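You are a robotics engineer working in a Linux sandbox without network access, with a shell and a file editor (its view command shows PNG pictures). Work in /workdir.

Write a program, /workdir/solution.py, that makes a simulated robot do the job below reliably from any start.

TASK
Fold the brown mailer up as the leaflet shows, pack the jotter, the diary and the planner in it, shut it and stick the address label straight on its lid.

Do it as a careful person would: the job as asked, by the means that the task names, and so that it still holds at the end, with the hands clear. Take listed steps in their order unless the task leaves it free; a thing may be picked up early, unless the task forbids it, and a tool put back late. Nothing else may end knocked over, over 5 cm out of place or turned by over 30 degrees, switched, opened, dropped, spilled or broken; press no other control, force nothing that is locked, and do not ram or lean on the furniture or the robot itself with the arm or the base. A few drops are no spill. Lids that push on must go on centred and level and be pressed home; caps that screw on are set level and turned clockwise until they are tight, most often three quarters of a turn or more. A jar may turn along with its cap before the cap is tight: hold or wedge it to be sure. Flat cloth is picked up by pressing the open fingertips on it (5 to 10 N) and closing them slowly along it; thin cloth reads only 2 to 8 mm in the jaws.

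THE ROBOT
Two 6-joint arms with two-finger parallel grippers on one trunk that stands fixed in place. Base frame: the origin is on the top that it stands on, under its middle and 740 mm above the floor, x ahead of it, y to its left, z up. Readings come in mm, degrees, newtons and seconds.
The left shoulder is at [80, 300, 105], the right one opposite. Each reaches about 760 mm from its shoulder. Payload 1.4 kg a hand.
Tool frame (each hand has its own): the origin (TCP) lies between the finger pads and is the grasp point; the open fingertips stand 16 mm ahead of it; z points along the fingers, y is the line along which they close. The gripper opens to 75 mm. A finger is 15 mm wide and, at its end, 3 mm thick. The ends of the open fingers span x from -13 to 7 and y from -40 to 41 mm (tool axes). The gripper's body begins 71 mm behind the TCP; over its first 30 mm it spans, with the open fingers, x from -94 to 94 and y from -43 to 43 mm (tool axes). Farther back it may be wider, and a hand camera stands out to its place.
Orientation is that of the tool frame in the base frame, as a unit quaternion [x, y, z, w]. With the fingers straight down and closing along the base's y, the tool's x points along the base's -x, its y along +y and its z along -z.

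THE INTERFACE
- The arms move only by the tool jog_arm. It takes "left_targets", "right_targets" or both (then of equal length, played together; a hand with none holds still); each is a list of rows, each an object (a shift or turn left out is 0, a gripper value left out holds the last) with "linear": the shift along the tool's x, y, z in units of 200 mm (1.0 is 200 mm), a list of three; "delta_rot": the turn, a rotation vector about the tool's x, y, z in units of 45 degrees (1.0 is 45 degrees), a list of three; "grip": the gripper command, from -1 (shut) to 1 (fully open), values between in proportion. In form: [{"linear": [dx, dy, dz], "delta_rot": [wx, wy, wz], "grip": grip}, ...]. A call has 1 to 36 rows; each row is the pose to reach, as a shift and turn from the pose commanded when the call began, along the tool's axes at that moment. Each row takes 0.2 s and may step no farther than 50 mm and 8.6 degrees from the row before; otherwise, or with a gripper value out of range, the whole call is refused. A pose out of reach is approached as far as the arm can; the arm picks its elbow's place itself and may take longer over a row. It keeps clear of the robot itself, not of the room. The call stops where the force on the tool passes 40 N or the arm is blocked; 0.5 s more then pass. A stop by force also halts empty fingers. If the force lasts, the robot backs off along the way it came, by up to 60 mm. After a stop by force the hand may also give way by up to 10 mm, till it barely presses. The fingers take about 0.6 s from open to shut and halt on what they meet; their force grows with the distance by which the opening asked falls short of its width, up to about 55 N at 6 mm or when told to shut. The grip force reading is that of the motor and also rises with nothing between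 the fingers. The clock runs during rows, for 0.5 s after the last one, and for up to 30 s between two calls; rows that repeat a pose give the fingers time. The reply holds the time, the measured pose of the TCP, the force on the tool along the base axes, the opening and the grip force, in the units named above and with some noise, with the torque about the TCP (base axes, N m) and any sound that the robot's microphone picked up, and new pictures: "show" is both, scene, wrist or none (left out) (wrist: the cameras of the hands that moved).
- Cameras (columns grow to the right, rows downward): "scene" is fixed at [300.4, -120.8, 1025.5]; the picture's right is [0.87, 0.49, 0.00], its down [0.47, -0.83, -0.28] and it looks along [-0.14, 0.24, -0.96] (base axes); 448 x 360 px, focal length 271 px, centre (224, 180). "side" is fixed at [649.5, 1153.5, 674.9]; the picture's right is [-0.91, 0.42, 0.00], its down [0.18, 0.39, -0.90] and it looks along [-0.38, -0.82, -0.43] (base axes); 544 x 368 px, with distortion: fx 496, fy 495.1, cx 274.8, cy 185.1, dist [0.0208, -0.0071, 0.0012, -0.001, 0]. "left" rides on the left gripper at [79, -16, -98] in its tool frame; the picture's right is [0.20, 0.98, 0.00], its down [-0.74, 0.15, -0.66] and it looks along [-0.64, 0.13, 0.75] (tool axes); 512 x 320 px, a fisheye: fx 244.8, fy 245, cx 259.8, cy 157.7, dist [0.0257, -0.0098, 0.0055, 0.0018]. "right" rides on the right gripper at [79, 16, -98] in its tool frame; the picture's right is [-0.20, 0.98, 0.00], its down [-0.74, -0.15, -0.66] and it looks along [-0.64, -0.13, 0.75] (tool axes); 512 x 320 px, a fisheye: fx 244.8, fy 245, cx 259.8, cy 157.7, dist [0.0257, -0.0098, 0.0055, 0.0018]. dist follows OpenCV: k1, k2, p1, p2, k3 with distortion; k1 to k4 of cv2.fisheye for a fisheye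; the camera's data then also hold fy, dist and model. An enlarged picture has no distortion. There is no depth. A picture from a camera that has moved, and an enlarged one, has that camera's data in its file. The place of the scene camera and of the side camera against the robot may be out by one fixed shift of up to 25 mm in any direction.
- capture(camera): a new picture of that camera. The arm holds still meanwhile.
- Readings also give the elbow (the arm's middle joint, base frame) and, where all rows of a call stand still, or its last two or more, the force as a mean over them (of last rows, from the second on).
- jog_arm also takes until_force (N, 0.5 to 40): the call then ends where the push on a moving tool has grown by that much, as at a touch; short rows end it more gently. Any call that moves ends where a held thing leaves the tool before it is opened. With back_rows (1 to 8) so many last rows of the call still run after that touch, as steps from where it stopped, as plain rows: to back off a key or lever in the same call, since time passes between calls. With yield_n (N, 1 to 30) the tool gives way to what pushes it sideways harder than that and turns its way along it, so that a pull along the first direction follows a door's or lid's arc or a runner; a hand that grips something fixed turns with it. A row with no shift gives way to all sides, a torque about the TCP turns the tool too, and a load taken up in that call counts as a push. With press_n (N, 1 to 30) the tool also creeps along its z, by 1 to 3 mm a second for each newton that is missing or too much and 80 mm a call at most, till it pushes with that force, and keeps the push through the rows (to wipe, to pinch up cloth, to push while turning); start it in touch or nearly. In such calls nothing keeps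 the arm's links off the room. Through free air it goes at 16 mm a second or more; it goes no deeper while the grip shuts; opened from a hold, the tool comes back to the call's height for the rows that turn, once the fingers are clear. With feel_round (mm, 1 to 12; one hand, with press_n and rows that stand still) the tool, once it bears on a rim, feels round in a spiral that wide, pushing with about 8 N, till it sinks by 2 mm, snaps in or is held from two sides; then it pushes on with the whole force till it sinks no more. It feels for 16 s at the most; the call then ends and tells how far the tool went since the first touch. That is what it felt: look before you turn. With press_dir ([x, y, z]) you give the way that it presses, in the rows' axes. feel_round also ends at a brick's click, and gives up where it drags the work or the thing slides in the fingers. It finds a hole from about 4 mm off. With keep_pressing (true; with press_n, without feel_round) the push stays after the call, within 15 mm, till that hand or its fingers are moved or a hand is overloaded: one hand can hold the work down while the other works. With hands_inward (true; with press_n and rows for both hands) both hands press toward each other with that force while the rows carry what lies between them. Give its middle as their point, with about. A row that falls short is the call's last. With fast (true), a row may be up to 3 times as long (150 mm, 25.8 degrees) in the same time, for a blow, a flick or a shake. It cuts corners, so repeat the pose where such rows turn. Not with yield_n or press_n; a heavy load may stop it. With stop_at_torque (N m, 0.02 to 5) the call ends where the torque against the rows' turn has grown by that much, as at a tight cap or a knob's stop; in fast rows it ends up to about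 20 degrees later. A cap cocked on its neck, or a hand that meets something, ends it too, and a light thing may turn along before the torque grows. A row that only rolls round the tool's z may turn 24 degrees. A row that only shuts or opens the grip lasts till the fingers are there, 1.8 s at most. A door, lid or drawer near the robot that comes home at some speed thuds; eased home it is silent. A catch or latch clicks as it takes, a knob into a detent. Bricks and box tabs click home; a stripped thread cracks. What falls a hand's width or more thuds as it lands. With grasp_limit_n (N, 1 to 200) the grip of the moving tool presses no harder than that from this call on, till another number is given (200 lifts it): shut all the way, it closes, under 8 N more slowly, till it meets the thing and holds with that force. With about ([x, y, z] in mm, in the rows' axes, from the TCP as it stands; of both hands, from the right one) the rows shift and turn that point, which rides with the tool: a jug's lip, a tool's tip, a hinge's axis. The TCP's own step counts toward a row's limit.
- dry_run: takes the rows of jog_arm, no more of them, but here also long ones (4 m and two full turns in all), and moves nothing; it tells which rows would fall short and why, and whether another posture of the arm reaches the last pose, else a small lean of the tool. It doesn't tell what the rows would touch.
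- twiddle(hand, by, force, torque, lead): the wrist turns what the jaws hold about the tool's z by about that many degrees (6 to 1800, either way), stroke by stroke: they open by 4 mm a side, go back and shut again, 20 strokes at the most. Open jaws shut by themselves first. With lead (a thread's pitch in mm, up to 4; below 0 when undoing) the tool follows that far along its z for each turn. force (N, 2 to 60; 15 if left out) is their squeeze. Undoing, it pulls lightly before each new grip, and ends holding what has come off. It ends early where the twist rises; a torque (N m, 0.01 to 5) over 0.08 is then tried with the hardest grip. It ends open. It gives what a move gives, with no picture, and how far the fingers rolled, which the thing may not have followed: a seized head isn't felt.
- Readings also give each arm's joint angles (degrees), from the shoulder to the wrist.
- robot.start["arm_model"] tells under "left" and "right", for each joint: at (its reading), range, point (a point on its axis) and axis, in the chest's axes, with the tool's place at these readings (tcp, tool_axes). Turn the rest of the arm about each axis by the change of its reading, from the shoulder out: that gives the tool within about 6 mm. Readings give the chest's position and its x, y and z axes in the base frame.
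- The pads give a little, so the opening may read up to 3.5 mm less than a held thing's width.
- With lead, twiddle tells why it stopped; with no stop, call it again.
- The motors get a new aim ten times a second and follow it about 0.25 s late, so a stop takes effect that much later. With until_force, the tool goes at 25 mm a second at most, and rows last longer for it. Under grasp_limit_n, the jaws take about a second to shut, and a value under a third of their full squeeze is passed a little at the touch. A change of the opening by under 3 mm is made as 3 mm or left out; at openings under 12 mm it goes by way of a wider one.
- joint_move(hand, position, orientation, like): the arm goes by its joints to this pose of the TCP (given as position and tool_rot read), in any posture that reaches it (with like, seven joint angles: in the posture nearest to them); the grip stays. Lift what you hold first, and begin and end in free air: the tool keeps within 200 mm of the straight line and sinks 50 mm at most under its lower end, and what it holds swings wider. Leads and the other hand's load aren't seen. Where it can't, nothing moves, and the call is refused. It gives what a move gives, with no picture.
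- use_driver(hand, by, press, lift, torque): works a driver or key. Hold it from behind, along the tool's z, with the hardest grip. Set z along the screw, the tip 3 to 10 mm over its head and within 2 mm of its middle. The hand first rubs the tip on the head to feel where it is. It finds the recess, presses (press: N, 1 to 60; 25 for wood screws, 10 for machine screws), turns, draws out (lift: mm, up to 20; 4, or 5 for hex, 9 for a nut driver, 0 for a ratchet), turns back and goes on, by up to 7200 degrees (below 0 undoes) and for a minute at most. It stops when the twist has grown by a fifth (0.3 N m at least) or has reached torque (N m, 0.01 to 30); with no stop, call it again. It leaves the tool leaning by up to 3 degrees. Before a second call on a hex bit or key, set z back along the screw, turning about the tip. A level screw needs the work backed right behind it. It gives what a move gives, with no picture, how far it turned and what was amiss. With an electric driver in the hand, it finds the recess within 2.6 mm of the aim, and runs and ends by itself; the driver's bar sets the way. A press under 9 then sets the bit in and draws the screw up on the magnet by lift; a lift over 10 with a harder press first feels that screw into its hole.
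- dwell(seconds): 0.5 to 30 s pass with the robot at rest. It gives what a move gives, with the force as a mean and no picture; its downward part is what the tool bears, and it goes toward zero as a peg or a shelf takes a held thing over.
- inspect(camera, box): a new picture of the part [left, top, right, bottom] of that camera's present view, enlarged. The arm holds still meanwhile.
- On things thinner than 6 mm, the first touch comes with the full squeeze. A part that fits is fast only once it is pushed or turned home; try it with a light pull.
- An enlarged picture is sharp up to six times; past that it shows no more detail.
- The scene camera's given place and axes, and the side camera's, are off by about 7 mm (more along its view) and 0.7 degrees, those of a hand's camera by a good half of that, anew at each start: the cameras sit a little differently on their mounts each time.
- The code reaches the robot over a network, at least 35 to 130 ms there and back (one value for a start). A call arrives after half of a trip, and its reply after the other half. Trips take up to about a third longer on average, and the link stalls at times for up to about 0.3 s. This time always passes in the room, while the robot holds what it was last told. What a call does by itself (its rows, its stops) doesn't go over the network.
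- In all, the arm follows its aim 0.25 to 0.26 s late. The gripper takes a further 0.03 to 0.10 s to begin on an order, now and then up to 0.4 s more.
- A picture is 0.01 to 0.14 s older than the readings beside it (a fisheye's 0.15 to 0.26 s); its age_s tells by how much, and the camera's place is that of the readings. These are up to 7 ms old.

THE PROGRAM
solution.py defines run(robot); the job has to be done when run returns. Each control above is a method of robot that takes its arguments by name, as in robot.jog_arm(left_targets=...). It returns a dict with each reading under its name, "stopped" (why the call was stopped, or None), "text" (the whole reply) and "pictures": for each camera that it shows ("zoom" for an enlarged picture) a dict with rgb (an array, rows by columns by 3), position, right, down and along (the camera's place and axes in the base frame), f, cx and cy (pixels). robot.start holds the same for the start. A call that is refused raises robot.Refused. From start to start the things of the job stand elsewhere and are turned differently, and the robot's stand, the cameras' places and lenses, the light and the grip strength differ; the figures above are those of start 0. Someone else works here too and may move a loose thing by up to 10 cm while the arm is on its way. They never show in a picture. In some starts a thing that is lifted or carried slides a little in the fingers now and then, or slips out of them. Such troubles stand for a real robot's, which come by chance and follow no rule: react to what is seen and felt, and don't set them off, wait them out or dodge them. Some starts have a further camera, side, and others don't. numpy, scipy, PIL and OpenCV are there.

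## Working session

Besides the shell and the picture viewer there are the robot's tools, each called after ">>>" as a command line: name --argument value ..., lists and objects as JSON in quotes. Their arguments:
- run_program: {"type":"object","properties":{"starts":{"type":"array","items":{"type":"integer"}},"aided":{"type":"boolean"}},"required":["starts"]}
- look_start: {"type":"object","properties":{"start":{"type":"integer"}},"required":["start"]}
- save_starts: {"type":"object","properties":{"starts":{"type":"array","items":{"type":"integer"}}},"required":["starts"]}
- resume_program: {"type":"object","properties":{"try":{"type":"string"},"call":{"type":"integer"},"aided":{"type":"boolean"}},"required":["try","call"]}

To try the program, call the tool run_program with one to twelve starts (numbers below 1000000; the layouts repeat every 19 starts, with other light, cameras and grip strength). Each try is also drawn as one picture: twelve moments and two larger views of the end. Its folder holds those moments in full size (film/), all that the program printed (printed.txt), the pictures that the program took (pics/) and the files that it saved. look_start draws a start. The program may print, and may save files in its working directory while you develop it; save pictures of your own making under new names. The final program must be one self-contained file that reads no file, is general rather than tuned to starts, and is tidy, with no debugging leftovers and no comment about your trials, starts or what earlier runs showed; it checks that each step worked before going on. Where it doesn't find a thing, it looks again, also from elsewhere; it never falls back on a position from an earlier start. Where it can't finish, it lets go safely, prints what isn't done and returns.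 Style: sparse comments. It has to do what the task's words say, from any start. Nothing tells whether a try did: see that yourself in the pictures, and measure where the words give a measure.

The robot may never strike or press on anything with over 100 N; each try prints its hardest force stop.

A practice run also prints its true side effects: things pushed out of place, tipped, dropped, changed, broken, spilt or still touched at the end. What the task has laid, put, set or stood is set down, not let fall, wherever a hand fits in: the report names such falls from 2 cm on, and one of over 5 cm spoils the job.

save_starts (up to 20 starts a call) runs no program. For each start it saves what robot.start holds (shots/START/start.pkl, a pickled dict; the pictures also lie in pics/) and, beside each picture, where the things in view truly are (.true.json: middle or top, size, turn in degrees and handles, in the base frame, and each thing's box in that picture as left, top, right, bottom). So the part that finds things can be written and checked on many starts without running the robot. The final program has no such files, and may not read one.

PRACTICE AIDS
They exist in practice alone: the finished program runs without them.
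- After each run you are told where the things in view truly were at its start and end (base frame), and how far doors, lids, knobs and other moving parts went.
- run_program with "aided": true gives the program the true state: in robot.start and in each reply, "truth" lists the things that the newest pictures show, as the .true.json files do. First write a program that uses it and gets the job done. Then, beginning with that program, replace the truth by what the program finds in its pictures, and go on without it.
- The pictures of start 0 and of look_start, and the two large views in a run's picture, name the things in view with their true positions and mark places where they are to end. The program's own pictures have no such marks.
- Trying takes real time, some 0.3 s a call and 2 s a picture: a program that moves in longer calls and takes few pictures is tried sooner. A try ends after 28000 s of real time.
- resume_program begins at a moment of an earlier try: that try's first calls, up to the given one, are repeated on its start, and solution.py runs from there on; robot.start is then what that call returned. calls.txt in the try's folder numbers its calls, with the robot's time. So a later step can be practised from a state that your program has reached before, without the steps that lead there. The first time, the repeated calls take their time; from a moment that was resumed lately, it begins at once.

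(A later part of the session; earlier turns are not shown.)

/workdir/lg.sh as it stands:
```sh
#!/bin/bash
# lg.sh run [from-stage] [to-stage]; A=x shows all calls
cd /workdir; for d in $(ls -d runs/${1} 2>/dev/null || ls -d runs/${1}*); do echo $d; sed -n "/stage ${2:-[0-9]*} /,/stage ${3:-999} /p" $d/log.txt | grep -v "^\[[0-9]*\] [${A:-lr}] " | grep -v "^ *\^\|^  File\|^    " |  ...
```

>>> run_program --starts '[2,3,5,6,9,10,11,13,14,15,16,17]' --aided true

```text
start 2: the program ran to its end; ended at 1443 s after 531 calls; force stops 0; side effects: none; picture: runs/079_start2/film.png
truly, at the start (base frame, mm): brown mailer middle [249.0, 128.0, 2.0], turned 118.0 degrees; jotter middle [296.0, -147.0, 8.0], turned 74.0 degrees; brown mailer inside top [246.0, 127.0, 3.0], turned 118.0 degrees; diary middle [179.0, -147.0, 8.0], turned 99.0 degrees; planner middle [71.0, -163.0, 8.0], turned 81.0 degrees; address label middle [236.0, 465.0, 75.0], turned 100.0 degrees; brown mailer right front ear middle [272.0, 278.0, 2.0], turned to -0.0 degrees (shut 90.0, open 0.0); brown mailer front wall middle [330.0, 171.0, 2.0], turned to 0.0 degrees (shut 90.0, open 0.0); spare roller middle [258.0, -350.0, 17.0], turned 90.0 degrees; brown mailer right outer wall middle [188.0, 244.0, 2.0], turned to -0.0 degrees (shut 90.0, open 0.0); brown mailer right wall top middle [171.0, 276.0, 2.0], turned to 0.0 degrees (shut 90.0, open 0.0); brown mailer left front ear middle [385.0, 63.0, 2.0], turned to -0.0 degrees (shut 90.0, open 0.0); brown mailer right inner wall middle [155.0, 307.0, 2.0], turned to 0.0 degrees (shut 90.0, open 0.0); label feeder middle [194.0, 458.0, 38.0], turned 100.0 degrees; brown mailer left inner wall middle [343.0, -50.0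, 2.0], turned to 0.0 degrees (shut 90.0, open 0.0); rubber roller middle [198.0, -500.0, 145.0], turned 90.0 degrees
truly, at the end (base frame, mm): brown mailer middle [235.0, 90.0, 2.0], turned 148.0 degrees; jotter middle [240.0, 96.0, 11.0], turned 61.0 degrees; brown mailer inside top [233.0, 86.0, 3.0], turned 148.0 degrees; diary middle [238.0, 97.0, 26.0], turned 59.0 degrees; planner middle [233.0, 98.0, 42.0], turned 61.0 degrees; address label middle [239.0, 83.0, 66.0], turned -36.0 degrees; spare roller middle [258.0, -350.0, 17.0], turned 90.0 degrees; label feeder middle [194.0, 458.0, 38.0], turned 100.0 degrees; spindle nut middle [198.0, -500.0, 191.0], turned 90.0 degrees; bronze bush middle [198.0, -500.0, 178.0], turned 90.0 degrees; steel collar middle [198.0, -500.0, 167.0], turned 90.0 degrees; rubber roller middle [198.0, -500.0, 145.0], turned 90.0 degrees; worn roller middle [198.0, -500.0, 99.0], turned 90.0 degrees; nylon spacer middle [198.0, -500.0, 76.0], turned 90.0 degrees; brown mailer left back ear middle [299.0, 13.0, 32.0], turned to 89.5 degrees (shut 90.0, open 0.0); brown mailer left wall top middle [316.0, 40.0, 67.0], turned to 80.6 degrees (shut 90.0, open 0.0)
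truly, parts that move: brown mailer right front ear turns from 90 (shut) to 0 (open) degrees: -0 at the start, -32.4 to 164.8 on the way, 89.5 at the end; brown mailer front wall turns from 90 (shut) to 0 (open) degrees: 0 at the start, 0 to 149.4 on the way, 89.4 at the end; brown mailer right outer wall turns from 90 (shut) to 0 (open) degrees: -0 at the start, -0 to 90.6 on the way, 89.6 at the end; brown mailer right wall top turns from 90 (shut) to 0 (open) degrees: 0 at the start, 0 to 82.5 on the way, 82.5 at the end; brown mailer left front ear turns from 90 (shut) to 0 (open) degrees: -0 at the start, -32.4 to 165.1 on the way, 89.5 at the end; brown mailer right inner wall turns from 90 (shut) to 0 (open) degrees: 0 at the start, 0 to 109.9 on the way, 96.8 at the end; brown mailer left inner wall turns from 90 (shut) to 0 (open) degrees: 0 at the start, -0.1 to 110.7 on the way, 98.7 at the end; brown mailer left wall top turns from 90 (shut) to 0 (open) degrees: 0 at the start, -0.2 to 80.7 on the way, 80.6 at the end

start 3: the program ran to its end; ended at 625 s after 212 calls; force stops 1, the hardest at 40 N; side effects: order front is still touched; order left side is still touched; order left inner is still touched; picture: runs/079_start3/film.png
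truly, at the start (base frame, mm): brown mailer middle [256.0, 107.0, 2.0], turned 91.0 degrees; jotter middle [296.0, -214.0, 8.0], turned 100.0 degrees; brown mailer inside top [252.0, 107.0, 3.0], turned 91.0 degrees; diary middle [177.0, -162.0, 8.0], turned 73.0 degrees; planner middle [56.0, -124.0, 8.0], turned 72.0 degrees; address label middle [224.0, 481.0, 75.0], turned 107.0 degrees; brown mailer right front ear middle [344.0, 229.0, 2.0], turned to -0.0 degrees (shut 90.0, open 0.0); spare roller middle [258.0, -350.0, 17.0], turned 90.0 degrees; brown mailer right inner wall middle [253.0, 309.0, 2.0], turned to 0.0 degrees (shut 90.0, open 0.0); brown mailer right wall top middle [254.0, 274.0, 2.0], turned to 0.0 degrees (shut 90.0, open 0.0); brown mailer right outer wall middle [254.0, 238.0, 2.0], turned to -0.0 degrees (shut 90.0, open 0.0); brown mailer front wall middle [347.0, 108.0, 2.0], turned to 0.0 degrees (shut 90.0, open 0.0); brown mailer right back ear middle [164.0, 226.0, 2.0], turned to 0.0 degrees (shut 90.0, open 0.0); brown mailer left inner wall middle [259.0, -95.0, 2.0], turned to 0.0 degrees (shut 90.0, open 0.0); nylon spacer middle [198.0, -500.0, 122.0], turned 90.0 degrees; rubber roller middle [198.0, -500.0, 145.0], turned 90.0 degrees
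truly, at the end (base frame, mm): brown mailer middle [268.0, 154.0, 2.0], turned 55.0 degrees; jotter middle [350.0, -231.0, 8.0], turned 179.0 degrees; brown mailer inside top [265.0, 156.0, 3.0], turned 55.0 degrees; diary middle [349.0, -326.0, 8.0], turned -1.0 degrees; planner middle [350.0, -418.0, 8.0], turned -1.0 degrees; address label middle [224.0, 481.0, 75.0], turned 107.0 degrees; brown mailer left inner wall middle [215.0, 79.0, 37.0], turned to 109.4 degrees (shut 90.0, open 0.0); brown mailer left outer wall middle [211.0, 74.0, 34.0], turned to 90.0 degrees (shut 90.0, open 0.0); brown mailer left front ear middle [240.0, 58.0, 33.0], turned to 89.6 degrees (shut 90.0, open 0.0); brown mailer left wall top middle [213.0, 77.0, 68.0], turned to 70.7 degrees (shut 90.0, open 0.0); brown mailer right front ear middle [391.0, 215.0, 33.0], turned to -11.5 degrees (shut 90.0, open 0.0); brown mailer left back ear middle [185.0, 97.0, 35.0], turned to 89.6 degrees (shut 90.0, open 0.0); brown mailer front wall middle [317.0, 120.0, 34.0], turned to 89.7 degrees (shut 90.0, open 0.0); brown mailer right outer wall middle [344.0, 261.0, 2.0], turned to 0.4 degrees (shut 90.0, open 0.0); brown mailer right wall top middle [365.0, 290.0, 3.0], turned to 0.9 degrees (shut 90.0, open 0.0); brown mailer left lid wing middle [143.0, 107.0, 123.0], turned to 1.4 degrees (shut 90.0, open 0.0)
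truly, parts that move: brown mailer right front ear turns from 90 (shut) to 0 (open) degrees: -0 at the start, -30.6 to -0 on the way, -11.5 at the end; brown mailer right inner wall turns from 90 (shut) to 0 (open) degrees: 0 at the start, -0.1 to 1.6 on the way, 1.2 at the end; brown mailer right wall top turns from 90 (shut) to 0 (open) degrees: 0 at the start, -0.1 to 1.9 on the way, 0.9 at the end; brown mailer right outer wall turns from 90 (shut) to 0 (open) degrees: -0 at the start, -0 to 4.1 on the way, 0.4 at the end; brown mailer front wall turns from 90 (shut) to 0 (open) degrees: 0 at the start, 0 to 149 on the way, 89.7 at the end; brown mailer right back ear turns from 90 (shut) to 0 (open) degrees: 0 at the start, -13.9 to 0.7 on the way, -11 at the end; brown mailer left inner wall turns from 90 (shut) to 0 (open) degrees: 0 at the start, 0 to 109.4 on the way, 109.4 at the end; brown mailer left wall top turns from 90 (shut) to 0 (open) degrees: 0 at the start, 0 to 70.7 on the way, 70.7 at the end
EXC

start 5: the program ran to its end; ended at 1417 s after 499 calls; force stops 1, the hardest at 41 N; side effects: none; picture: runs/079_start5/film.png
truly, at the start (base frame, mm): brown mailer middle [212.0, 170.0, 2.0], turned 85.0 degrees; jotter middle [317.0, -94.0, 8.0], turned 109.0 degrees; brown mailer inside top [208.0, 170.0, 3.0], turned 85.0 degrees; diary middle [195.0, -138.0, 8.0], turned 87.0 degrees; planner middle [74.0, -103.0, 8.0], turned 85.0 degrees; address label middle [176.0, 510.0, 75.0], turned 111.0 degrees; brown mailer right front ear middle [313.0, 283.0, 2.0], turned to -0.0 degrees (shut 90.0, open 0.0); spare roller middle [258.0, -300.0, 17.0], turned 90.0 degrees; brown mailer front wall middle [303.0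, 162.0, 2.0], turned to 0.0 degrees (shut 90.0, open 0.0); brown mailer right outer wall middle [224.0, 300.0, 2.0], turned to -0.0 degrees (shut 90.0, open 0.0); brown mailer right wall top middle [227.0, 336.0, 2.0], turned to 0.0 degrees (shut 90.0, open 0.0); brown mailer right inner wall middle [230.0, 371.0, 2.0], turned to 0.0 degrees (shut 90.0, open 0.0); nylon spacer middle [198.0, -450.0, 122.0], turned 90.0 degrees; rubber roller middle [198.0, -450.0, 145.0], turned 90.0 degrees; worn roller middle [198.0, -450.0, 99.0], turned 90.0 degrees; steel collar middle [198.0, -450.0, 167.0], turned 90.0 degrees
truly, at the end (base frame, mm): brown mailer middle [222.0, 101.0, 2.0], turned 149.0 degrees; jotter middle [221.0, 105.0, 11.0], turned 60.0 degrees; brown mailer inside top [220.0, 97.0, 3.0], turned 149.0 degrees; diary middle [220.0, 105.0, 26.0], turned 59.0 degrees; planner middle [220.0, 106.0, 42.0], turned 60.0 degrees; address label middle [228.0, 94.0, 66.0], turned -33.0 degrees; spare roller middle [258.0, -300.0, 17.0], turned 90.0 degrees; spindle nut middle [198.0, -450.0, 191.0], turned 90.0 degrees; bronze bush middle [198.0, -450.0, 178.0], turned 90.0 degrees; steel collar middle [198.0, -450.0, 167.0], turned 90.0 degrees; rubber roller middle [198.0, -450.0, 145.0], turned 90.0 degrees; nylon spacer middle [198.0, -450.0, 122.0], turned 90.0 degrees; worn roller middle [198.0, -450.0, 99.0], turned 90.0 degrees; nylon spacer middle [198.0, -450.0, 76.0], turned 90.0 degrees; label feeder middle [136.0, 495.0, 38.0], turned 111.0 degrees; rubber roller middle [198.0, -450.0, 53.0], turned 90.0 degrees
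truly, parts that move: brown mailer right front ear turns from 90 (shut) to 0 (open) degrees: -0 at the start, -31.8 to 163.4 on the way, 89.5 at the end; brown mailer front wall turns from 90 (shut) to 0 (open) degrees: 0 at the start, 0 to 149.2 on the way, 89.3 at the end; brown mailer right outer wall turns from 90 (shut) to 0 (open) degrees: -0 at the start, -0 to 90.6 on the way, 89.7 at the end; brown mailer right wall top turns from 90 (shut) to 0 (open) degrees: 0 at the start, 0 to 79.7 on the way, 79.7 at the end; brown mailer right inner wall turns from 90 (shut) to 0 (open) degrees: 0 at the start, 0 to 111.7 on the way, 99.6 at the end; brown mailer left front ear turns from 90 (shut) to 0 (open) degrees: -0 at the start, -31.8 to 161.4 on the way, 89.5 at the end; brown mailer left outer wall turns from 90 (shut) to 0 (open) degrees: -0 at the start, -0 to 90.7 on the way, 89.6 at the end; brown mailer left wall top turns from 90 (shut) to 0 (open) degrees: 0 at the start, -0.1 to 82.5 on the way, 81.3 at the end

start 6: the program ran to its end; ended at 879 s after 309 calls; force stops 0; side effects: order front is still touched; picture: runs/079_start6/film.png
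truly, at the start (base frame, mm): brown mailer middle [216.0, 123.0, 2.0], turned 119.0 degrees; jotter middle [300.0, -150.0, 8.0], turned 106.0 degrees; brown mailer inside top [212.0, 121.0, 3.0], turned 119.0 degrees; diary middle [176.0, -170.0, 8.0], turned 88.0 degrees; planner middle [64.0, -151.0, 8.0], turned 82.0 degrees; address label middle [332.0, 460.0, 75.0], turned 85.0 degrees; spare roller middle [258.0, -350.0, 17.0], turned 90.0 degrees; brown mailer front wall middle [295.0, 168.0, 2.0], turned to 0.0 degrees (shut 90.0, open 0.0); brown mailer right front ear middle [235.0, 273.0, 2.0], turned to -0.0 degrees (shut 90.0, open 0.0); label feeder middle [289.0, 464.0, 38.0], turned 85.0 degrees; brown mailer left front ear middle [354.0, 62.0, 2.0], turned to -0.0 degrees (shut 90.0, open 0.0); brown mailer right outer wall middle [151.0, 237.0, 2.0], turned to -0.0 degrees (shut 90.0, open 0.0); rubber roller middle [198.0, -500.0, 145.0], turned 90.0 degrees; worn roller middle [198.0, -500.0, 99.0], turned 90.0 degrees; brown mailer left inner wall middle [315.0, -53.0, 2.0], turned to 0.0 degrees (shut 90.0, open 0.0); brown mailer right wall top middle [134.0, 269.0, 2.0], turned to 0.0 degrees (shut 90.0, open 0.0)
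truly, at the end (base frame, mm): brown mailer middle [274.0, 143.0, 2.0], turned -101.0 degrees; jotter middle [348.0, -240.0, 8.0], turned -180.0 degrees; brown mailer inside top [278.0, 142.0, 3.0], turned -101.0 degrees; diary middle [346.0, -329.0, 8.0], turned 0.0 degrees; planner middle [348.0, -424.0, 8.0], turned 0.0 degrees; address label middle [332.0, 460.0, 75.0], turned 85.0 degrees; brown mailer right front ear middle [223.0, 56.0, 33.0], turned to 89.5 degrees (shut 90.0, open 0.0); brown mailer right outer wall middle [255.0, 47.0, 34.0], turned to 89.6 degrees (shut 90.0, open 0.0); brown mailer right inner wall middle [256.0, 54.0, 36.0], turned to 98.6 degrees (shut 90.0, open 0.0); brown mailer left front ear middle [260.0, 243.0, 33.0], turned to 89.5 degrees (shut 90.0, open 0.0); brown mailer right wall top middle [256.0, 50.0, 67.0], turned to 80.6 degrees (shut 90.0, open 0.0); brown mailer right back ear middle [288.0, 43.0, 33.0], turned to 89.5 degrees (shut 90.0, open 0.0); brown mailer left inner wall middle [292.0, 233.0, 36.0], turned to 98.5 degrees (shut 90.0, open 0.0); brown mailer left wall top middle [293.0, 237.0, 67.0], turned to 80.8 degrees (shut 90.0, open 0.0); brown mailer left outer wall middle [293.0, 240.0, 34.0], turned to 89.6 degrees (shut 90.0, open 0.0); brown mailer front wall middle [216.0, 155.0, 34.0], turned to 89.6 degrees (shut 90.0, open 0.0)
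truly, parts that move: brown mailer front wall turns from 90 (shut) to 0 (open) degrees: 0 at the start, 0 to 148.5 on the way, 89.6 at the end; brown mailer right front ear turns from 90 (shut) to 0 (open) degrees: -0 at the start, -28.5 to 165.8 on the way, 89.5 at the end; brown mailer left front ear turns from 90 (shut) to 0 (open) degrees: -0 at the start, -28.5 to 162.2 on the way, 89.5 at the end; brown mailer right outer wall turns from 90 (shut) to 0 (open) degrees: -0 at the start, -0 to 89.9 on the way, 89.6 at the end; brown mailer left inner wall turns from 90 (shut) to 0 (open) degrees: 0 at the start, 0 to 100.9 on the way, 98.5 at the end; brown mailer right wall top turns from 90 (shut) to 0 (open) degrees: 0 at the start, 0 to 80.7 on the way, 80.6 at the end; brown mailer left wall top turns from 90 (shut) to 0 (open) degrees: 0 at the start, -0.1 to 80.8 on the way, 80.8 at the end; brown mailer left outer wall turns from 90 (shut) to 0 (open) degrees: -0 at the start, -0 to 90.6 on the way, 89.6 at the end
EXC

start 9: the program ran to its end; ended at 1411 s after 497 calls; force stops 0; side effects: none; picture: runs/079_start9/film.png
truly, at the start (base frame, mm): brown mailer middle [257.0, 202.0, 2.0], turned 94.0 degrees; jotter middle [284.0, -107.0, 8.0], turned 90.0 degrees; brown mailer inside top [253.0, 202.0, 3.0], turned 94.0 degrees; diary middle [173.0, -138.0, 8.0], turned 80.0 degrees; planner middle [7.0, -160.0, 8.0], turned 92.0 degrees; address label middle [253.0, 509.0, 75.0], turned 85.0 degrees; brown mailer right front ear middle [338.0, 330.0, 2.0], turned to -0.0 degrees (shut 90.0, open 0.0); brown mailer front wall middle [348.0, 209.0, 2.0], turned to -0.0 degrees (shut 90.0, open 0.0); brown mailer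 right outer wall middle [247.0, 333.0, 2.0], turned to -0.0 degrees (shut 90.0, open 0.0); brown mailer right wall top middle [244.0, 369.0, 2.0], turned to 0.0 degrees (shut 90.0, open 0.0); spare roller middle [208.0, -300.0, 17.0], turned 90.0 degrees; brown mailer right inner wall middle [241.0, 404.0, 2.0], turned to 0.0 degrees (shut 90.0, open 0.0); brown mailer left front ear middle [357.0, 89.0, 2.0], turned to -0.0 degrees (shut 90.0, open 0.0); brown mailer right back ear middle [158.0, 316.0, 2.0], turned to 0.0 degrees (shut 90.0, open 0.0); brown mailer back wall middle [166.0, 195.0, 2.0], turned to -0.0 degrees (shut 90.0, open 0.0); brown mailer left outer wall middle [267.0, 72.0, 2.0], turned to -0.0 degrees (shut 90.0, open 0.0)
truly, at the end (base frame, mm): brown mailer middle [229.0, 98.0, 2.0], turned 151.0 degrees; jotter middle [234.0, 101.0, 11.0], turned -115.0 degrees; brown mailer inside top [227.0, 95.0, 3.0], turned 151.0 degrees; diary middle [225.0, 103.0, 26.0], turned 60.0 degrees; planner middle [233.0, 98.0, 42.0], turned -119.0 degrees; address label middle [235.0, 99.0, 66.0], turned -28.0 degrees; label feeder middle [210.0, 513.0, 38.0], turned 85.0 degrees; spare roller middle [208.0, -300.0, 17.0], turned 90.0 degrees; bronze bush middle [148.0, -450.0, 178.0], turned 90.0 degrees; steel collar middle [148.0, -450.0, 167.0], turned 90.0 degrees; brown mailer left back ear middle [296.0, 24.0, 32.0], turned to 89.5 degrees (shut 90.0, open 0.0); rubber roller middle [148.0, -450.0, 145.0], turned 90.0 degrees; brown mailer left wall top middle [312.0, 52.0, 67.0], turned to 81.1 degrees (shut 90.0, open 0.0); nylon spacer middle [148.0, -450.0, 122.0], turned 90.0 degrees; worn roller middle [148.0, -450.0, 99.0], turned 90.0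 degrees; brown mailer left outer wall middle [315.0, 50.0, 34.0], turned to 89.6 degrees (shut 90.0, open 0.0)
truly, parts that move: brown mailer right front ear turns from 90 (shut) to 0 (open) degrees: -0 at the start, -28.3 to 162.6 on the way, 89.5 at the end; brown mailer front wall turns from 90 (shut) to 0 (open) degrees: -0 at the start, -0 to 148.5 on the way, 89.3 at the end; brown mailer right outer wall turns from 90 (shut) to 0 (open) degrees: -0 at the start, -0 to 90.6 on the way, 89.6 at the end; brown mailer right wall top turns from 90 (shut) to 0 (open) degrees: 0 at the start, -0.1 to 81 on the way, 81 at the end; brown mailer right inner wall turns from 90 (shut) to 0 (open) degrees: 0 at the start, -0.1 to 112.5 on the way, 98.3 at the end; brown mailer left front ear turns from 90 (shut) to 0 (open) degrees: -0 at the start, -28.3 to 163.5 on the way, 89.5 at the end; brown mailer right back ear turns from 90 (shut) to 0 (open) degrees: 0 at the start, -14.7 to 168.6 on the way, 89.5 at the end; brown mailer back wall turns from 90 (shut) to 0 (open) degrees: -0 at the start, -1 to 148.5 on the way, 91.1 at the end

start 10: the program ran to its end; ended at 1330 s after 453 calls; force stops 0; side effects: order label is still touched; order back is still touched; order front is still touched; order flap is still touched; picture: runs/079_start10/film.png
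truly, at the start (base frame, mm): brown mailer middle [219.0, 213.0, 2.0], turned 93.0 degrees; jotter middle [268.0, -135.0, 8.0], turned 68.0 degrees; brown mailer inside top [215.0, 213.0, 3.0], turned 93.0 degrees; diary middle [149.0, -94.0, 8.0], turned 77.0 degrees; planner middle [39.0, -91.0, 8.0], turned 91.0 degrees; address label middle [281.0, 514.0, 75.0], turned 90.0 degrees; brown mailer right front ear middle [302.0, 339.0, 2.0], turned to -0.0 degrees (shut 90.0, open 0.0); brown mailer front wall middle [310.0, 218.0, 2.0], turned to 0.0 degrees (shut 90.0, open 0.0); spare roller middle [208.0, -300.0, 17.0], turned 90.0 degrees; brown mailer right outer wall middle [211.0, 344.0, 2.0], turned to -0.0 degrees (shut 90.0, open 0.0); brown mailer right wall top middle [209.0, 380.0, 2.0], turned to 0.0 degrees (shut 90.0, open 0.0); brown mailer left front ear middle [316.0, 97.0, 2.0], turned to -0.0 degrees (shut 90.0, open 0.0); brown mailer right inner wall middle [207.0, 415.0, 2.0], turned to 0.0 degrees (shut 90.0, open 0.0); label feeder middle [238.0, 514.0, 38.0], turned 90.0 degrees; rubber roller middle [148.0, -450.0, 145.0], turned 90.0 degrees; worn roller middle [148.0, -450.0, 99.0], turned 90.0 degrees
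truly, at the end (base frame, mm): brown mailer middle [54.0, 98.0, 2.0], turned 139.0 degrees; jotter middle [68.0, 99.0, 11.0], turned -125.0 degrees; brown mailer inside top [51.0, 95.0, 3.0], turned 139.0 degrees; diary middle [65.0, 99.0, 26.0], turned 56.0 degrees; planner middle [66.0, 97.0, 42.0], turned 56.0 degrees; address label middle [148.0, 155.0, 56.0], turned 0.0 degrees; brown mailer front wall middle [92.0, 142.0, 34.0], turned to 91.2 degrees (shut 90.0, open 0.0); brown mailer left front ear middle [146.0, 59.0, 32.0], turned to 89.6 degrees (shut 90.0, open 0.0); brown mailer left wall top middle [125.0, 35.0, 67.0], turned to 82.2 degrees (shut 90.0, open 0.0); brown mailer left inner wall middle [122.0, 38.0, 35.0], turned to 97.1 degrees (shut 90.0, open 0.0); brown mailer left outer wall middle [128.0, 33.0, 34.0], turned to 89.6 degrees (shut 90.0, open 0.0); brown mailer left back ear middle [104.0, 11.0, 32.0], turned to 89.5 degrees (shut 90.0, open 0.0); brown mailer back wall middle [15.0, 54.0, 34.0], turned to 91.2 degrees (shut 90.0, open 0.0); brown mailer right front ear middle [3.0, 185.0, 32.0], turned to 89.5 degrees (shut 90.0, open 0.0); brown mailer left lid wing middle [77.0, 1.0, 129.0], turned to 103.5 degrees (shut 90.0, open 0.0); brown mailer right wall top middle [-18.0, 161.0, 67.0], turned to 82.6 degrees (shut 90.0, open 0.0)
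truly, parts that move: brown mailer right front ear turns from 90 (shut) to 0 (open) degrees: -0 at the start, -29.5 to 163.8 on the way, 89.5 at the end; brown mailer front wall turns from 90 (shut) to 0 (open) degrees: 0 at the start, 0 to 148.7 on the way, 91.2 at the end; brown mailer right outer wall turns from 90 (shut) to 0 (open) degrees: -0 at the start, -0.1 to 90.5 on the way, 89.6 at the end; brown mailer right wall top turns from 90 (shut) to 0 (open) degrees: 0 at the start, 0 to 82.6 on the way, 82.6 at the end; brown mailer left front ear turns from 90 (shut) to 0 (open) degrees: -0 at the start, -29.5 to 161.9 on the way, 89.6 at the end; brown mailer right inner wall turns from 90 (shut) to 0 (open) degrees: 0 at the start, 0 to 109.3 on the way, 97 at the end; brown mailer left outer wall turns from 90 (shut) to 0 (open) degrees: -0 at the start, -0 to 90.6 on the way, 89.6 at the end; brown mailer left wall top turns from 90 (shut) to 0 (open) degrees: 0 at the start, -0.1 to 82.2 on the way, 82.2 at the end
EXC

start 11: the program ran to its end; ended at 1059 s after 378 calls; force stops 3, the hardest at 47 N; side effects: order planner on the floor; sp roller1 was pushed out of place; picture: runs/079_start11/film.png
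truly, at the start (base frame, mm): brown mailer middle [262.0, 120.0, 2.0], turned 89.0 degrees; jotter middle [304.0, -189.0, 8.0], turned 109.0 degrees; brown mailer inside top [258.0, 120.0, 3.0], turned 89.0 degrees; diary middle [186.0, -187.0, 8.0], turned 75.0 degrees; planner middle [99.0, -70.0, 8.0], turned 92.0 degrees; address label middle [305.0, 462.0, 75.0], turned 79.0 degrees; brown mailer right front ear middle [354.0, 240.0, 2.0], turned to -0.0 degrees (shut 90.0, open 0.0); brown mailer right wall top middle [265.0, 287.0, 2.0], turned to 0.0 degrees (shut 90.0, open 0.0); brown mailer right inner wall middle [266.0, 322.0, 2.0], turned to 0.0 degrees (shut 90.0, open 0.0); brown mailer right outer wall middle [264.0, 251.0, 2.0], turned to -0.0 degrees (shut 90.0, open 0.0); spare roller middle [258.0, -350.0, 17.0], turned 90.0 degrees; brown mailer front wall middle [353.0, 118.0, 2.0], turned to 0.0 degrees (shut 90.0, open 0.0); label feeder middle [263.0, 470.0, 38.0], turned 79.0 degrees; brown mailer right back ear middle [174.0, 243.0, 2.0], turned to 0.0 degrees (shut 90.0, open 0.0); nylon spacer middle [198.0, -500.0, 122.0], turned 90.0 degrees; rubber roller middle [198.0, -500.0, 145.0], turned 90.0 degrees
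truly, at the end (base frame, mm): brown mailer middle [310.0, -549.0, 2.0], turned -81.0 degrees; jotter middle [309.0, -537.0, 11.0], turned -175.0 degrees; brown mailer inside top [314.0, -548.0, 3.0], turned -81.0 degrees; diary middle [290.0, -544.0, 26.0], turned 177.0 degrees; planner middle [611.0, -707.0, -732.0], turned 50.0 degrees; address label middle [305.0, 462.0, 75.0], turned 79.0 degrees; brown mailer left back ear middle [327.0, -450.0, 33.0], turned to 89.5 degrees (shut 90.0, open 0.0); brown mailer left outer wall middle [294.0, -451.0, 34.0], turned to 89.6 degrees (shut 90.0, open 0.0); brown mailer left lid wing middle [327.0, -435.0, 120.0], turned to 22.8 degrees (shut 90.0, open 0.0); brown mailer left wall top middle [295.0, -455.0, 66.0], turned to 92.6 degrees (shut 90.0, open 0.0); brown mailer left inner wall middle [295.0, -458.0, 34.0], turned to 86.8 degrees (shut 90.0, open 0.0); spare roller middle [198.0, -427.0, 17.0], turned -29.0 degrees; brown mailer left front ear middle [263.0, -460.0, 32.0], turned to 89.6 degrees (shut 90.0, open 0.0); rubber roller middle [198.0, -500.0, 53.0], turned 90.0 degrees; nylon spacer middle [198.0, -500.0, 76.0], turned 90.0 degrees; worn roller middle [198.0, -500.0, 99.0], turned 90.0 degrees
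truly, parts that move: brown mailer right front ear turns from 90 (shut) to 0 (open) degrees: -0 at the start, -42.6 to 163.5 on the way, 89.6 at the end; brown mailer right wall top turns from 90 (shut) to 0 (open) degrees: 0 at the start, 0 to 86.6 on the way, 85.9 at the end; brown mailer right inner wall turns from 90 (shut) to 0 (open) degrees: 0 at the start, -0.1 to 107.5 on the way, 93.4 at the end; brown mailer right outer wall turns from 90 (shut) to 0 (open) degrees: -0 at the start, -0 to 90.6 on the way, 89.6 at the end; brown mailer front wall turns from 90 (shut) to 0 (open) degrees: 0 at the start, 0 to 151.8 on the way, 90.6 at the end; brown mailer right back ear turns from 90 (shut) to 0 (open) degrees: 0 at the start, -14.2 to 168.7 on the way, 89.5 at the end; brown mailer left inner wall turns from 90 (shut) to 0 (open) degrees: 0 at the start, 0 to 110.4 on the way, 86.8 at the end; brown mailer left front ear turns from 90 (shut) to 0 (open) degrees: -0 at the start, -42.6 to 165.2 on the way, 89.6 at the end
EXC

start 13: the program ran to its end; ended at 1393 s after 499 calls; force stops 0; side effects: none; picture: runs/079_start13/film.png
truly, at the start (base frame, mm): brown mailer middle [225.0, 146.0, 2.0], turned 63.0 degrees; jotter middle [309.0, -163.0, 8.0], turned 114.0 degrees; brown mailer inside top [222.0, 148.0, 3.0], turned 63.0 degrees; diary middle [193.0, -162.0, 8.0], turned 112.0 degrees; planner middle [48.0, -132.0, 8.0], turned 107.0 degrees; address label middle [215.0, 479.0, 75.0], turned 105.0 degrees; brown mailer right inner wall middle [316.0, 327.0, 2.0], turned to 0.0 degrees (shut 90.0, open 0.0); brown mailer right front ear middle [360.0, 214.0, 2.0], turned to -0.0 degrees (shut 90.0, open 0.0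); brown mailer right wall top middle [300.0, 295.0, 2.0], turned to 0.0 degrees (shut 90.0, open 0.0); brown mailer right outer wall middle [284.0, 263.0, 2.0], turned to -0.0 degrees (shut 90.0, open 0.0); spare roller middle [258.0, -350.0, 17.0], turned 90.0 degrees; brown mailer right back ear middle [199.0, 295.0, 2.0], turned to 0.0 degrees (shut 90.0, open 0.0); brown mailer front wall middle [307.0, 105.0, 2.0], turned to 0.0 degrees (shut 90.0, open 0.0); worn roller middle [198.0, -500.0, 99.0], turned 90.0 degrees; nylon spacer middle [198.0, -500.0, 76.0], turned 90.0 degrees; rubber roller middle [198.0, -500.0, 53.0], turned 90.0 degrees
truly, at the end (base frame, mm): brown mailer middle [226.0, 95.0, 2.0], turned 149.0 degrees; jotter middle [228.0, 99.0, 11.0], turned 61.0 degrees; brown mailer inside top [224.0, 91.0, 3.0], turned 149.0 degrees; diary middle [229.0, 97.0, 26.0], turned 57.0 degrees; planner middle [226.0, 96.0, 42.0], turned 59.0 degrees; address label middle [232.0, 87.0, 66.0], turned -35.0 degrees; spare roller middle [258.0, -350.0, 17.0], turned 90.0 degrees; label feeder middle [174.0, 469.0, 38.0], turned 105.0 degrees; worn roller middle [198.0, -500.0, 99.0], turned 90.0 degrees; brown mailer left back ear middle [292.0, 18.0, 32.0], turned to 89.5 degrees (shut 90.0, open 0.0); brown mailer left wall top middle [308.0, 46.0, 67.0], turned to 80.5 degrees (shut 90.0, open 0.0); nylon spacer middle [198.0, -500.0, 76.0], turned 90.0 degrees; brown mailer left outer wall middle [311.0, 44.0, 34.0], turned to 89.6 degrees (shut 90.0, open 0.0); rubber roller middle [198.0, -500.0, 53.0], turned 90.0 degrees; brown mailer left inner wall middle [305.0, 48.0, 36.0], turned to 98.8 degrees (shut 90.0, open 0.0); brown mailer left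 lid wing middle [296.0, 52.0, 41.0], turned to 103.0 degrees (shut 90.0, open 0.0)
truly, parts that move: brown mailer right inner wall turns from 90 (shut) to 0 (open) degrees: 0 at the start, 0 to 107.9 on the way, 96.5 at the end; brown mailer right front ear turns from 90 (shut) to 0 (open) degrees: -0 at the start, -38.7 to 163 on the way, 89.5 at the end; brown mailer right wall top turns from 90 (shut) to 0 (open) degrees: 0 at the start, 0 to 82.9 on the way, 82.9 at the end; brown mailer right outer wall turns from 90 (shut) to 0 (open) degrees: -0 at the start, -0.1 to 90.6 on the way, 89.6 at the end; brown mailer right back ear turns from 90 (shut) to 0 (open) degrees: 0 at the start, -14.3 to 168.5 on the way, 89.5 at the end; brown mailer front wall turns from 90 (shut) to 0 (open) degrees: 0 at the start, 0 to 150.8 on the way, 89.4 at the end; brown mailer left front ear turns from 90 (shut) to 0 (open) degrees: -0 at the start, -38.7 to 166.1 on the way, 89.5 at the end; brown mailer right lid wing turns from 90 (shut) to 0 (open) degrees: 0 at the start, 0 to 172 on the way, 103 at the end

start 14: the program ran to its end; ended at 1424 s after 507 calls; force stops 1, the hardest at 40 N; side effects: none; picture: runs/079_start14/film.png
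truly, at the start (base frame, mm): brown mailer middle [283.0, 122.0, 2.0], turned 88.0 degrees; jotter middle [299.0, -169.0, 8.0], turned 81.0 degrees; brown mailer inside top [279.0, 122.0, 3.0], turned 88.0 degrees; diary middle [191.0, -157.0, 8.0], turned 87.0 degrees; planner middle [39.0, -104.0, 8.0], turned 64.0 degrees; address label middle [192.0, 459.0, 75.0], turned 118.0 degrees; brown mailer right front ear middle [378.0, 239.0, 2.0], turned to -0.0 degrees (shut 90.0, open 0.0); brown mailer right wall top middle [289.0, 288.0, 2.0], turned to 0.0 degrees (shut 90.0, open 0.0); brown mailer right inner wall middle [291.0, 324.0, 2.0], turned to 0.0 degrees (shut 90.0, open 0.0); brown mailer right outer wall middle [288.0, 252.0, 2.0], turned to -0.0 degrees (shut 90.0, open 0.0); spare roller middle [258.0, -350.0, 17.0], turned 90.0 degrees; brown mailer front wall middle [374.0, 118.0, 2.0], turned to 0.0 degrees (shut 90.0, open 0.0); brown mailer right back ear middle [197.0, 246.0, 2.0], turned to 0.0 degrees (shut 90.0, open 0.0); brown mailer left inner wall middle [274.0, -80.0, 2.0], turned to 0.0 degrees (shut 90.0, open 0.0); rubber roller middle [198.0, -500.0, 145.0], turned 90.0 degrees; worn roller middle [198.0, -500.0, 99.0], turned 90.0 degrees
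truly, at the end (base frame, mm): brown mailer middle [223.0, 90.0, 2.0], turned 151.0 degrees; jotter middle [224.0, 93.0, 11.0], turned 65.0 degrees; brown mailer inside top [221.0, 86.0, 3.0], turned 151.0 degrees; diary middle [225.0, 92.0, 26.0], turned 61.0 degrees; planner middle [226.0, 92.0, 42.0], turned -118.0 degrees; address label middle [227.0, 81.0, 66.0], turned -39.0 degrees; spare roller middle [258.0, -350.0, 17.0], turned 90.0 degrees; label feeder middle [154.0, 439.0, 38.0], turned 118.0 degrees; spindle nut middle [198.0, -500.0, 191.0], turned 90.0 degrees; rubber roller middle [198.0, -500.0, 145.0], turned 90.0 degrees; worn roller middle [198.0, -500.0, 99.0], turned 90.0 degrees; brown mailer left back ear middle [290.0, 16.0, 32.0], turned to 89.5 degrees (shut 90.0, open 0.0); brown mailer left wall top middle [306.0, 44.0, 67.0], turned to 80.3 degrees (shut 90.0, open 0.0); rubber roller middle [198.0, -500.0, 53.0], turned 90.0 degrees; brown mailer left outer wall middle [309.0, 42.0, 34.0], turned to 89.7 degrees (shut 90.0, open 0.0); brown mailer left inner wall middle [303.0, 46.0, 36.0], turned to 98.9 degrees (shut 90.0, open 0.0)
truly, parts that move: brown mailer right front ear turns from 90 (shut) to 0 (open) degrees: -0 at the start, -31.3 to 164.7 on the way, 89.5 at the end; brown mailer right wall top turns from 90 (shut) to 0 (open) degrees: 0 at the start, 0 to 82.4 on the way, 82.3 at the end; brown mailer right inner wall turns from 90 (shut) to 0 (open) degrees: 0 at the start, 0 to 110.1 on the way, 97 at the end; brown mailer right outer wall turns from 90 (shut) to 0 (open) degrees: -0 at the start, -0 to 90.6 on the way, 89.6 at the end; brown mailer front wall turns from 90 (shut) to 0 (open) degrees: 0 at the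 start, 0 to 149.1 on the way, 89.3 at the end; brown mailer right back ear turns from 90 (shut) to 0 (open) degrees: 0 at the start, -14.3 to 161.3 on the way, 89.5 at the end; brown mailer left inner wall turns from 90 (shut) to 0 (open) degrees: 0 at the start, 0 to 112.1 on the way, 98.9 at the end; brown mailer left wall top turns from 90 (shut) to 0 (open) degrees: 0 at the start, -0.1 to 81.1 on the way, 80.3 at the end

start 15: the program ran to its end; ended at 1429 s after 500 calls; force stops 0; side effects: none; picture: runs/079_start15/film.png
truly, at the start (base frame, mm): brown mailer middle [234.0, 311.0, 2.0], turned 71.0 degrees; jotter middle [272.0, -33.0, 8.0], turned 70.0 degrees; brown mailer inside top [230.0, 312.0, 3.0], turned 71.0 degrees; diary middle [130.0, -33.0, 8.0], turned 72.0 degrees; planner middle [22.0, 116.0, 8.0], turned 82.0 degrees; address label middle [121.0, 635.0, 75.0], turned 101.0 degrees; brown mailer front wall middle [320.0, 282.0, 2.0], turned to 0.0 degrees (shut 90.0, open 0.0); brown mailer right front ear middle [358.0, 397.0, 2.0], turned to -0.0 degrees (shut 90.0, open 0.0); brown mailer left front ear middle [280.0, 167.0, 2.0], turned to -0.0 degrees (shut 90.0, open 0.0); brown mailer right outer wall middle [276.0, 435.0, 2.0], turned to -0.0 degrees (shut 90.0, open 0.0); brown mailer right wall top middle [287.0, 469.0, 2.0], turned to 0.0 degrees (shut 90.0, open 0.0); spare roller middle [208.0, -200.0, 17.0], turned 90.0 degrees; rubber roller middle [148.0, -350.0, 145.0], turned 90.0 degrees; worn roller middle [148.0, -350.0, 99.0], turned 90.0 degrees; brown mailer right inner wall middle [299.0, 502.0, 2.0], turned to 0.0 degrees (shut 90.0, open 0.0); brown mailer left outer wall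 middle [192.0, 187.0, 2.0], turned to -0.0 degrees (shut 90.0, open 0.0)
truly, at the end (base frame, mm): brown mailer middle [226.0, 95.0, 2.0], turned 151.0 degrees; jotter middle [227.0, 96.0, 11.0], turned -111.0 degrees; brown mailer inside top [224.0, 91.0, 3.0], turned 151.0 degrees; diary middle [231.0, 94.0, 26.0], turned 62.0 degrees; planner middle [232.0, 93.0, 42.0], turned 62.0 degrees; address label middle [231.0, 90.0, 66.0], turned -30.0 degrees; spare roller middle [208.0, -200.0, 17.0], turned 90.0 degrees; rubber roller middle [148.0, -350.0, 145.0], turned 90.0 degrees; worn roller middle [148.0, -350.0, 99.0], turned 90.0 degrees; rubber roller middle [148.0, -350.0, 53.0], turned 90.0 degrees; brown mailer left back ear middle [293.0, 20.0, 32.0], turned to 89.6 degrees (shut 90.0, open 0.0); brown mailer left wall top middle [309.0, 48.0, 67.0], turned to 78.3 degrees (shut 90.0, open 0.0); brown mailer left outer wall middle [312.0, 47.0, 34.0], turned to 89.7 degrees (shut 90.0, open 0.0); brown mailer left inner wall middle [306.0, 50.0, 36.0], turned to 100.9 degrees (shut 90.0, open 0.0); brown mailer left lid wing middle [297.0, 54.0, 41.0], turned to 103.0 degrees (shut 90.0, open 0.0); brown mailer left front ear middle [325.0, 77.0, 33.0], turned to 89.5 degrees (shut 90.0, open 0.0)
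truly, parts that move: brown mailer front wall turns from 90 (shut) to 0 (open) degrees: 0 at the start, 0 to 148.8 on the way, 89.3 at the end; brown mailer right front ear turns from 90 (shut) to 0 (open) degrees: -0 at the start, -29.6 to 165.1 on the way, 89.5 at the end; brown mailer left front ear turns from 90 (shut) to 0 (open) degrees: -0 at the start, -29.6 to 163.7 on the way, 89.5 at the end; brown mailer right outer wall turns from 90 (shut) to 0 (open) degrees: -0 at the start, -0.1 to 90.6 on the way, 89.6 at the end; brown mailer right wall top turns from 90 (shut) to 0 (open) degrees: 0 at the start, 0 to 82.2 on the way, 82.2 at the end; brown mailer right inner wall turns from 90 (shut) to 0 (open) degrees: 0 at the start, 0 to 101 on the way, 97.2 at the end; brown mailer left outer wall turns from 90 (shut) to 0 (open) degrees: -0 at the start, -0 to 90.6 on the way, 89.7 at the end; brown mailer right back ear turns from 90 (shut) to 0 (open) degrees: 0 at the start, -13.5 to 166.1 on the way, 89.5 at the end

start 16: the program ran to its end; ended at 1405 s after 510 calls; force stops 0; side effects: none; picture: runs/079_start16/film.png
truly, at the start (base frame, mm): brown mailer middle [215.0, 157.0, 2.0], turned 88.0 degrees; jotter middle [292.0, -185.0, 8.0], turned 91.0 degrees; brown mailer inside top [211.0, 157.0, 3.0], turned 88.0 degrees; diary middle [171.0, -195.0, 8.0], turned 84.0 degrees; planner middle [55.0, -119.0, 8.0], turned 73.0 degrees; address label middle [317.0, 451.0, 75.0], turned 78.0 degrees; brown mailer right front ear middle [310.0, 274.0, 2.0], turned to -0.0 degrees (shut 90.0, open 0.0); spare roller middle [258.0, -350.0, 17.0], turned 90.0 degrees; brown mailer front wall middle [306.0, 153.0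, 2.0], turned to 0.0 degrees (shut 90.0, open 0.0); brown mailer right outer wall middle [220.0, 288.0, 2.0], turned to -0.0 degrees (shut 90.0, open 0.0); brown mailer right wall top middle [222.0, 324.0, 2.0], turned to 0.0 degrees (shut 90.0, open 0.0); brown mailer right inner wall middle [223.0, 359.0, 2.0], turned to 0.0 degrees (shut 90.0, open 0.0); label feeder middle [275.0, 459.0, 38.0], turned 78.0 degrees; rubber roller middle [198.0, -500.0, 145.0], turned 90.0 degrees; worn roller middle [198.0, -500.0, 99.0], turned 90.0 degrees; steel collar middle [198.0, -500.0, 167.0], turned 90.0 degrees
truly, at the end (base frame, mm): brown mailer middle [228.0, 91.0, 2.0], turned 152.0 degrees; jotter middle [234.0, 93.0, 11.0], turned 69.0 degrees; brown mailer inside top [226.0, 87.0, 3.0], turned 152.0 degrees; diary middle [241.0, 94.0, 26.0], turned -115.0 degrees; planner middle [233.0, 93.0, 42.0], turned 64.0 degrees; address label middle [235.0, 83.0, 66.0], turned -30.0 degrees; label feeder middle [275.0, 459.0, 38.0], turned 78.0 degrees; spare roller middle [258.0, -350.0, 17.0], turned 90.0 degrees; spindle nut middle [198.0, -500.0, 191.0], turned 90.0 degrees; bronze bush middle [198.0, -500.0, 178.0], turned 90.0 degrees; steel collar middle [198.0, -500.0, 167.0], turned 90.0 degrees; rubber roller middle [198.0, -500.0, 145.0], turned 90.0 degrees; worn roller middle [198.0, -500.0, 99.0], turned 90.0 degrees; brown mailer left back ear middle [297.0, 18.0, 32.0], turned to 89.5 degrees (shut 90.0, open 0.0); brown mailer left wall top middle [312.0, 47.0, 67.0], turned to 82.6 degrees (shut 90.0, open 0.0); brown mailer left outer wall middle [315.0, 45.0, 34.0], turned to 89.6 degrees (shut 90.0, open 0.0)
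truly, parts that move: brown mailer right front ear turns from 90 (shut) to 0 (open) degrees: -0 at the start, -30.2 to 164.8 on the way, 89.5 at the end; brown mailer front wall turns from 90 (shut) to 0 (open) degrees: 0 at the start, 0 to 148.9 on the way, 89.3 at the end; brown mailer right outer wall turns from 90 (shut) to 0 (open) degrees: -0 at the start, -0.1 to 90.6 on the way, 89.6 at the end; brown mailer right wall top turns from 90 (shut) to 0 (open) degrees: 0 at the start, 0 to 81.9 on the way, 81.9 at the end; brown mailer right inner wall turns from 90 (shut) to 0 (open) degrees: 0 at the start, 0 to 112.4 on the way, 97.5 at the end; brown mailer left inner wall turns from 90 (shut) to 0 (open) degrees: 0 at the start, 0 to 110 on the way, 96.7 at the end; brown mailer back wall turns from 90 (shut) to 0 (open) degrees: -0 at the start, -1.2 to 148.3 on the way, 91.1 at the end; brown mailer right back ear turns from 90 (shut) to 0 (open) degrees: 0 at the start, -14.2 to 164.3 on the way, 89.5 at the end

start 17: the program ran to its end; ended at 1483 s after 527 calls; force stops 0; side effects: sp roller1 was pushed out of place; picture: runs/079_start17/film.png
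truly, at the start (base frame, mm): brown mailer middle [219.0, 159.0, 2.0], turned 95.0 degrees; jotter middle [280.0, -141.0, 8.0], turned 99.0 degrees; brown mailer inside top [215.0, 159.0, 3.0], turned 95.0 degrees; diary middle [164.0, -113.0, 8.0], turned 58.0 degrees; planner middle [12.0, -161.0, 8.0], turned 81.0 degrees; address label middle [240.0, 514.0, 75.0], turned 90.0 degrees; brown mailer right front ear middle [297.0, 288.0, 2.0], turned to -0.0 degrees (shut 90.0, open 0.0); brown mailer front wall middle [310.0, 167.0, 2.0], turned to 0.0 degrees (shut 90.0, open 0.0); spare roller middle [208.0, -300.0, 17.0], turned 90.0 degrees; brown mailer right outer wall middle [207.0, 289.0, 2.0], turned to -0.0 degrees (shut 90.0, open 0.0); brown mailer right wall top middle [204.0, 325.0, 2.0], turned to 0.0 degrees (shut 90.0, open 0.0); brown mailer right inner wall middle [200.0, 360.0, 2.0], turned to 0.0 degrees (shut 90.0, open 0.0); rubber roller middle [148.0, -450.0, 145.0], turned 90.0 degrees; brown mailer left front ear middle [320.0, 47.0, 2.0], turned to -0.0 degrees (shut 90.0, open 0.0); rubber roller middle [148.0, -450.0, 53.0], turned 90.0 degrees; brown mailer right back ear middle [118.0, 271.0, 2.0], turned to 0.0 degrees (shut 90.0, open 0.0)
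truly, at the end (base frame, mm): brown mailer middle [227.0, 94.0, 2.0], turned 150.0 degrees; jotter middle [232.0, 101.0, 11.0], turned 63.0 degrees; brown mailer inside top [225.0, 91.0, 3.0], turned 150.0 degrees; diary middle [228.0, 100.0, 26.0], turned 61.0 degrees; planner middle [228.0, 100.0, 42.0], turned 60.0 degrees; address label middle [231.0, 90.0, 66.0], turned -31.0 degrees; label feeder middle [198.0, 514.0, 38.0], turned 90.0 degrees; spare roller middle [212.0, -253.0, 17.0], turned 127.0 degrees; rubber roller middle [148.0, -450.0, 145.0], turned 90.0 degrees; brown mailer left back ear middle [294.0, 19.0, 32.0], turned to 89.5 degrees (shut 90.0, open 0.0); brown mailer left wall top middle [310.0, 47.0, 67.0], turned to 82.1 degrees (shut 90.0, open 0.0); brown mailer left outer wall middle [313.0, 45.0, 34.0], turned to 89.6 degrees (shut 90.0, open 0.0); brown mailer left inner wall middle [306.0, 49.0, 35.0], turned to 97.2 degrees (shut 90.0, open 0.0); rubber roller middle [148.0, -450.0, 53.0], turned 90.0 degrees; brown mailer left lid wing middle [297.0, 53.0, 41.0], turned to 103.0 degrees (shut 90.0, open 0.0); brown mailer left front ear middle [326.0, 75.0, 33.0], turned to 89.5 degrees (shut 90.0, open 0.0)
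truly, parts that move: brown mailer right front ear turns from 90 (shut) to 0 (open) degrees: -0 at the start, -30.7 to 160 on the way, 89.5 at the end; brown mailer front wall turns from 90 (shut) to 0 (open) degrees: 0 at the start, 0 to 149 on the way, 89.4 at the end; brown mailer right outer wall turns from 90 (shut) to 0 (open) degrees: -0 at the start, -0 to 90.5 on the way, 89.6 at the end; brown mailer right wall top turns from 90 (shut) to 0 (open) degrees: 0 at the start, 0 to 84.1 on the way, 83.3 at the end; brown mailer right inner wall turns from 90 (shut) to 0 (open) degrees: 0 at the start, 0 to 111.7 on the way, 96 at the end; brown mailer left front ear turns from 90 (shut) to 0 (open) degrees: -0 at the start, -30.7 to 161 on the way, 89.5 at the end; brown mailer right back ear turns from 90 (shut) to 0 (open) degrees: 0 at the start, -14.1 to 159.3 on the way, 89.5 at the end; brown mailer left inner wall turns from 90 (shut) to 0 (open) degrees: 0 at the start, 0 to 108 on the way, 97.2 at the end
```

```bash
cd /workdir
A=x W=175 N=14 ./lg.sh 079_start3 11 | tail -9;  A=x W=175 N=100 ./lg.sh 079_start6 16 | tail -22
```

```text
[207] r 610.8 [167, -15, 66] e [-1, -1, -2] 1 F [1, 1, -3] o 0.0 
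[208] r 611.8 [167, -13, 68] e [0, 1, 0] 0 F [0, 0, 1] o 0.0 
[209] r 614.8 [220, 64, 110] e [-2, -1, -3] 1 F [-2, -3, -1] o 0.0 
[210] r 617.3 [215, 56, 89] e [1, 4, 6] 1 F [-1, -3, 2] o 53.2 
[211] r 624.5 [222, 73, 40] e [0, 4, 3] 1 F [1, 3, 7] o 10.1 
[212] ! 625.3 [221, 73, 41] e [-1, 4, 4] 2 F [-1, 0, 1] o 8.4 {'stopped': 'stopped in row 1 (left hand): the force on the tool passed its limit at 40 N (the readings'}
[212] ^^^^^
<run_path>.Trouble: the right arm: stopped in row 1 (left hand): the force on the tool passed its limit at 40 N (the readings are from after the stop); the commanded pose is n
 20:33:52
[292] r 841.5 [314, -44, 155] e [0, 0, -2] 1 F [4, 0, 1] o 0.0 
[293] r 844.7 [284, 2, 136] e [2, -1, -2] 1 F [3, 0, 1] o 0.0 
[294] r 846.9 [326, -46, 150] e [0, 1, -3] 1 F [3, 2, 0] o 0.0 
[295] l 847.9 [223, 224, 46] e [-1, -3, -1] 1 F [-1, 0, 1] o 30.2 
[296] look (261,145,0) 168 f=91 b=91 o+=43 | m9 err (-1,-0,-0) -1 
[297] l 849.2 [220, 224, 45] e [1, -1, -1] 1 F [-1, 2, -1] o 30.2 
[298] l 850.3 [219, 225, 47] e [0, 0, 0] 0 F [1, -1, 0] o 30.2 
[299] l 851.3 [219, 225, 47] e [0, 0, 0] 0 F [-1, -1, 0] o 2.2 
[300] l 852.1 [219, 225, 46] e [0, 0, 2] 0 F [1, 0, 4] o 2.2 
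[300] stage 17 roll_side[1] 20:36:45
[301] look (260,146,0) 168 f=90 b=91 o+=43 | m8 err (-0,1,-0) -0 
[302] r 859.5 [203, -43, 67] e [0, -2, 0] 0 F [2, -1, 2] o 0.0 
[303] r 862.5 [225, 46, 108] e [0, -6, -6] 2 F [0, -3, 0] o 0.0 
[304] r 864.5 [220, 35, 84] e [-1, -2, 1] 0 F [0, -1, 2] o 50.2 
[305] ! 872.2 [232, 65, 46] e [5, 9, 8] 4 F [0, 0, 4] o 9.5 {'stopped': 'stopped in row 33 (right hand): the held thing left the tool; the commanded pose is now th'}
[306] r 873.1 [231, 63, 43] e [3, 7, 6] 3 F [-1, 5, 16] o 8.9 
[307] r 874.5 [231, 63, 43] e [3, 7, 5] 2 F [-1, 1, 12] o 9.6 
[308] ! 877.1 [231, 63, 25] e [4, 7, 6] 2 F [-1, 0, 12] o 9.8 {'heard': 'click, click'}
[309] ! 878.9 [232, 63, 26] e [4, 8, 7] 3 F [0, 1, -1] o 20.5 {'right ': "row 1 (row 1: the arm can't take that pose from this posture; short by 0.0 mm and 3.0 degr"}
[309]    step(*args)
<run_path>.Trouble: the right arm: row 1 (row 1: the arm can't take that pose from this posture; short by 0.0 mm and 3.0 degrees)
 20:37:15
```

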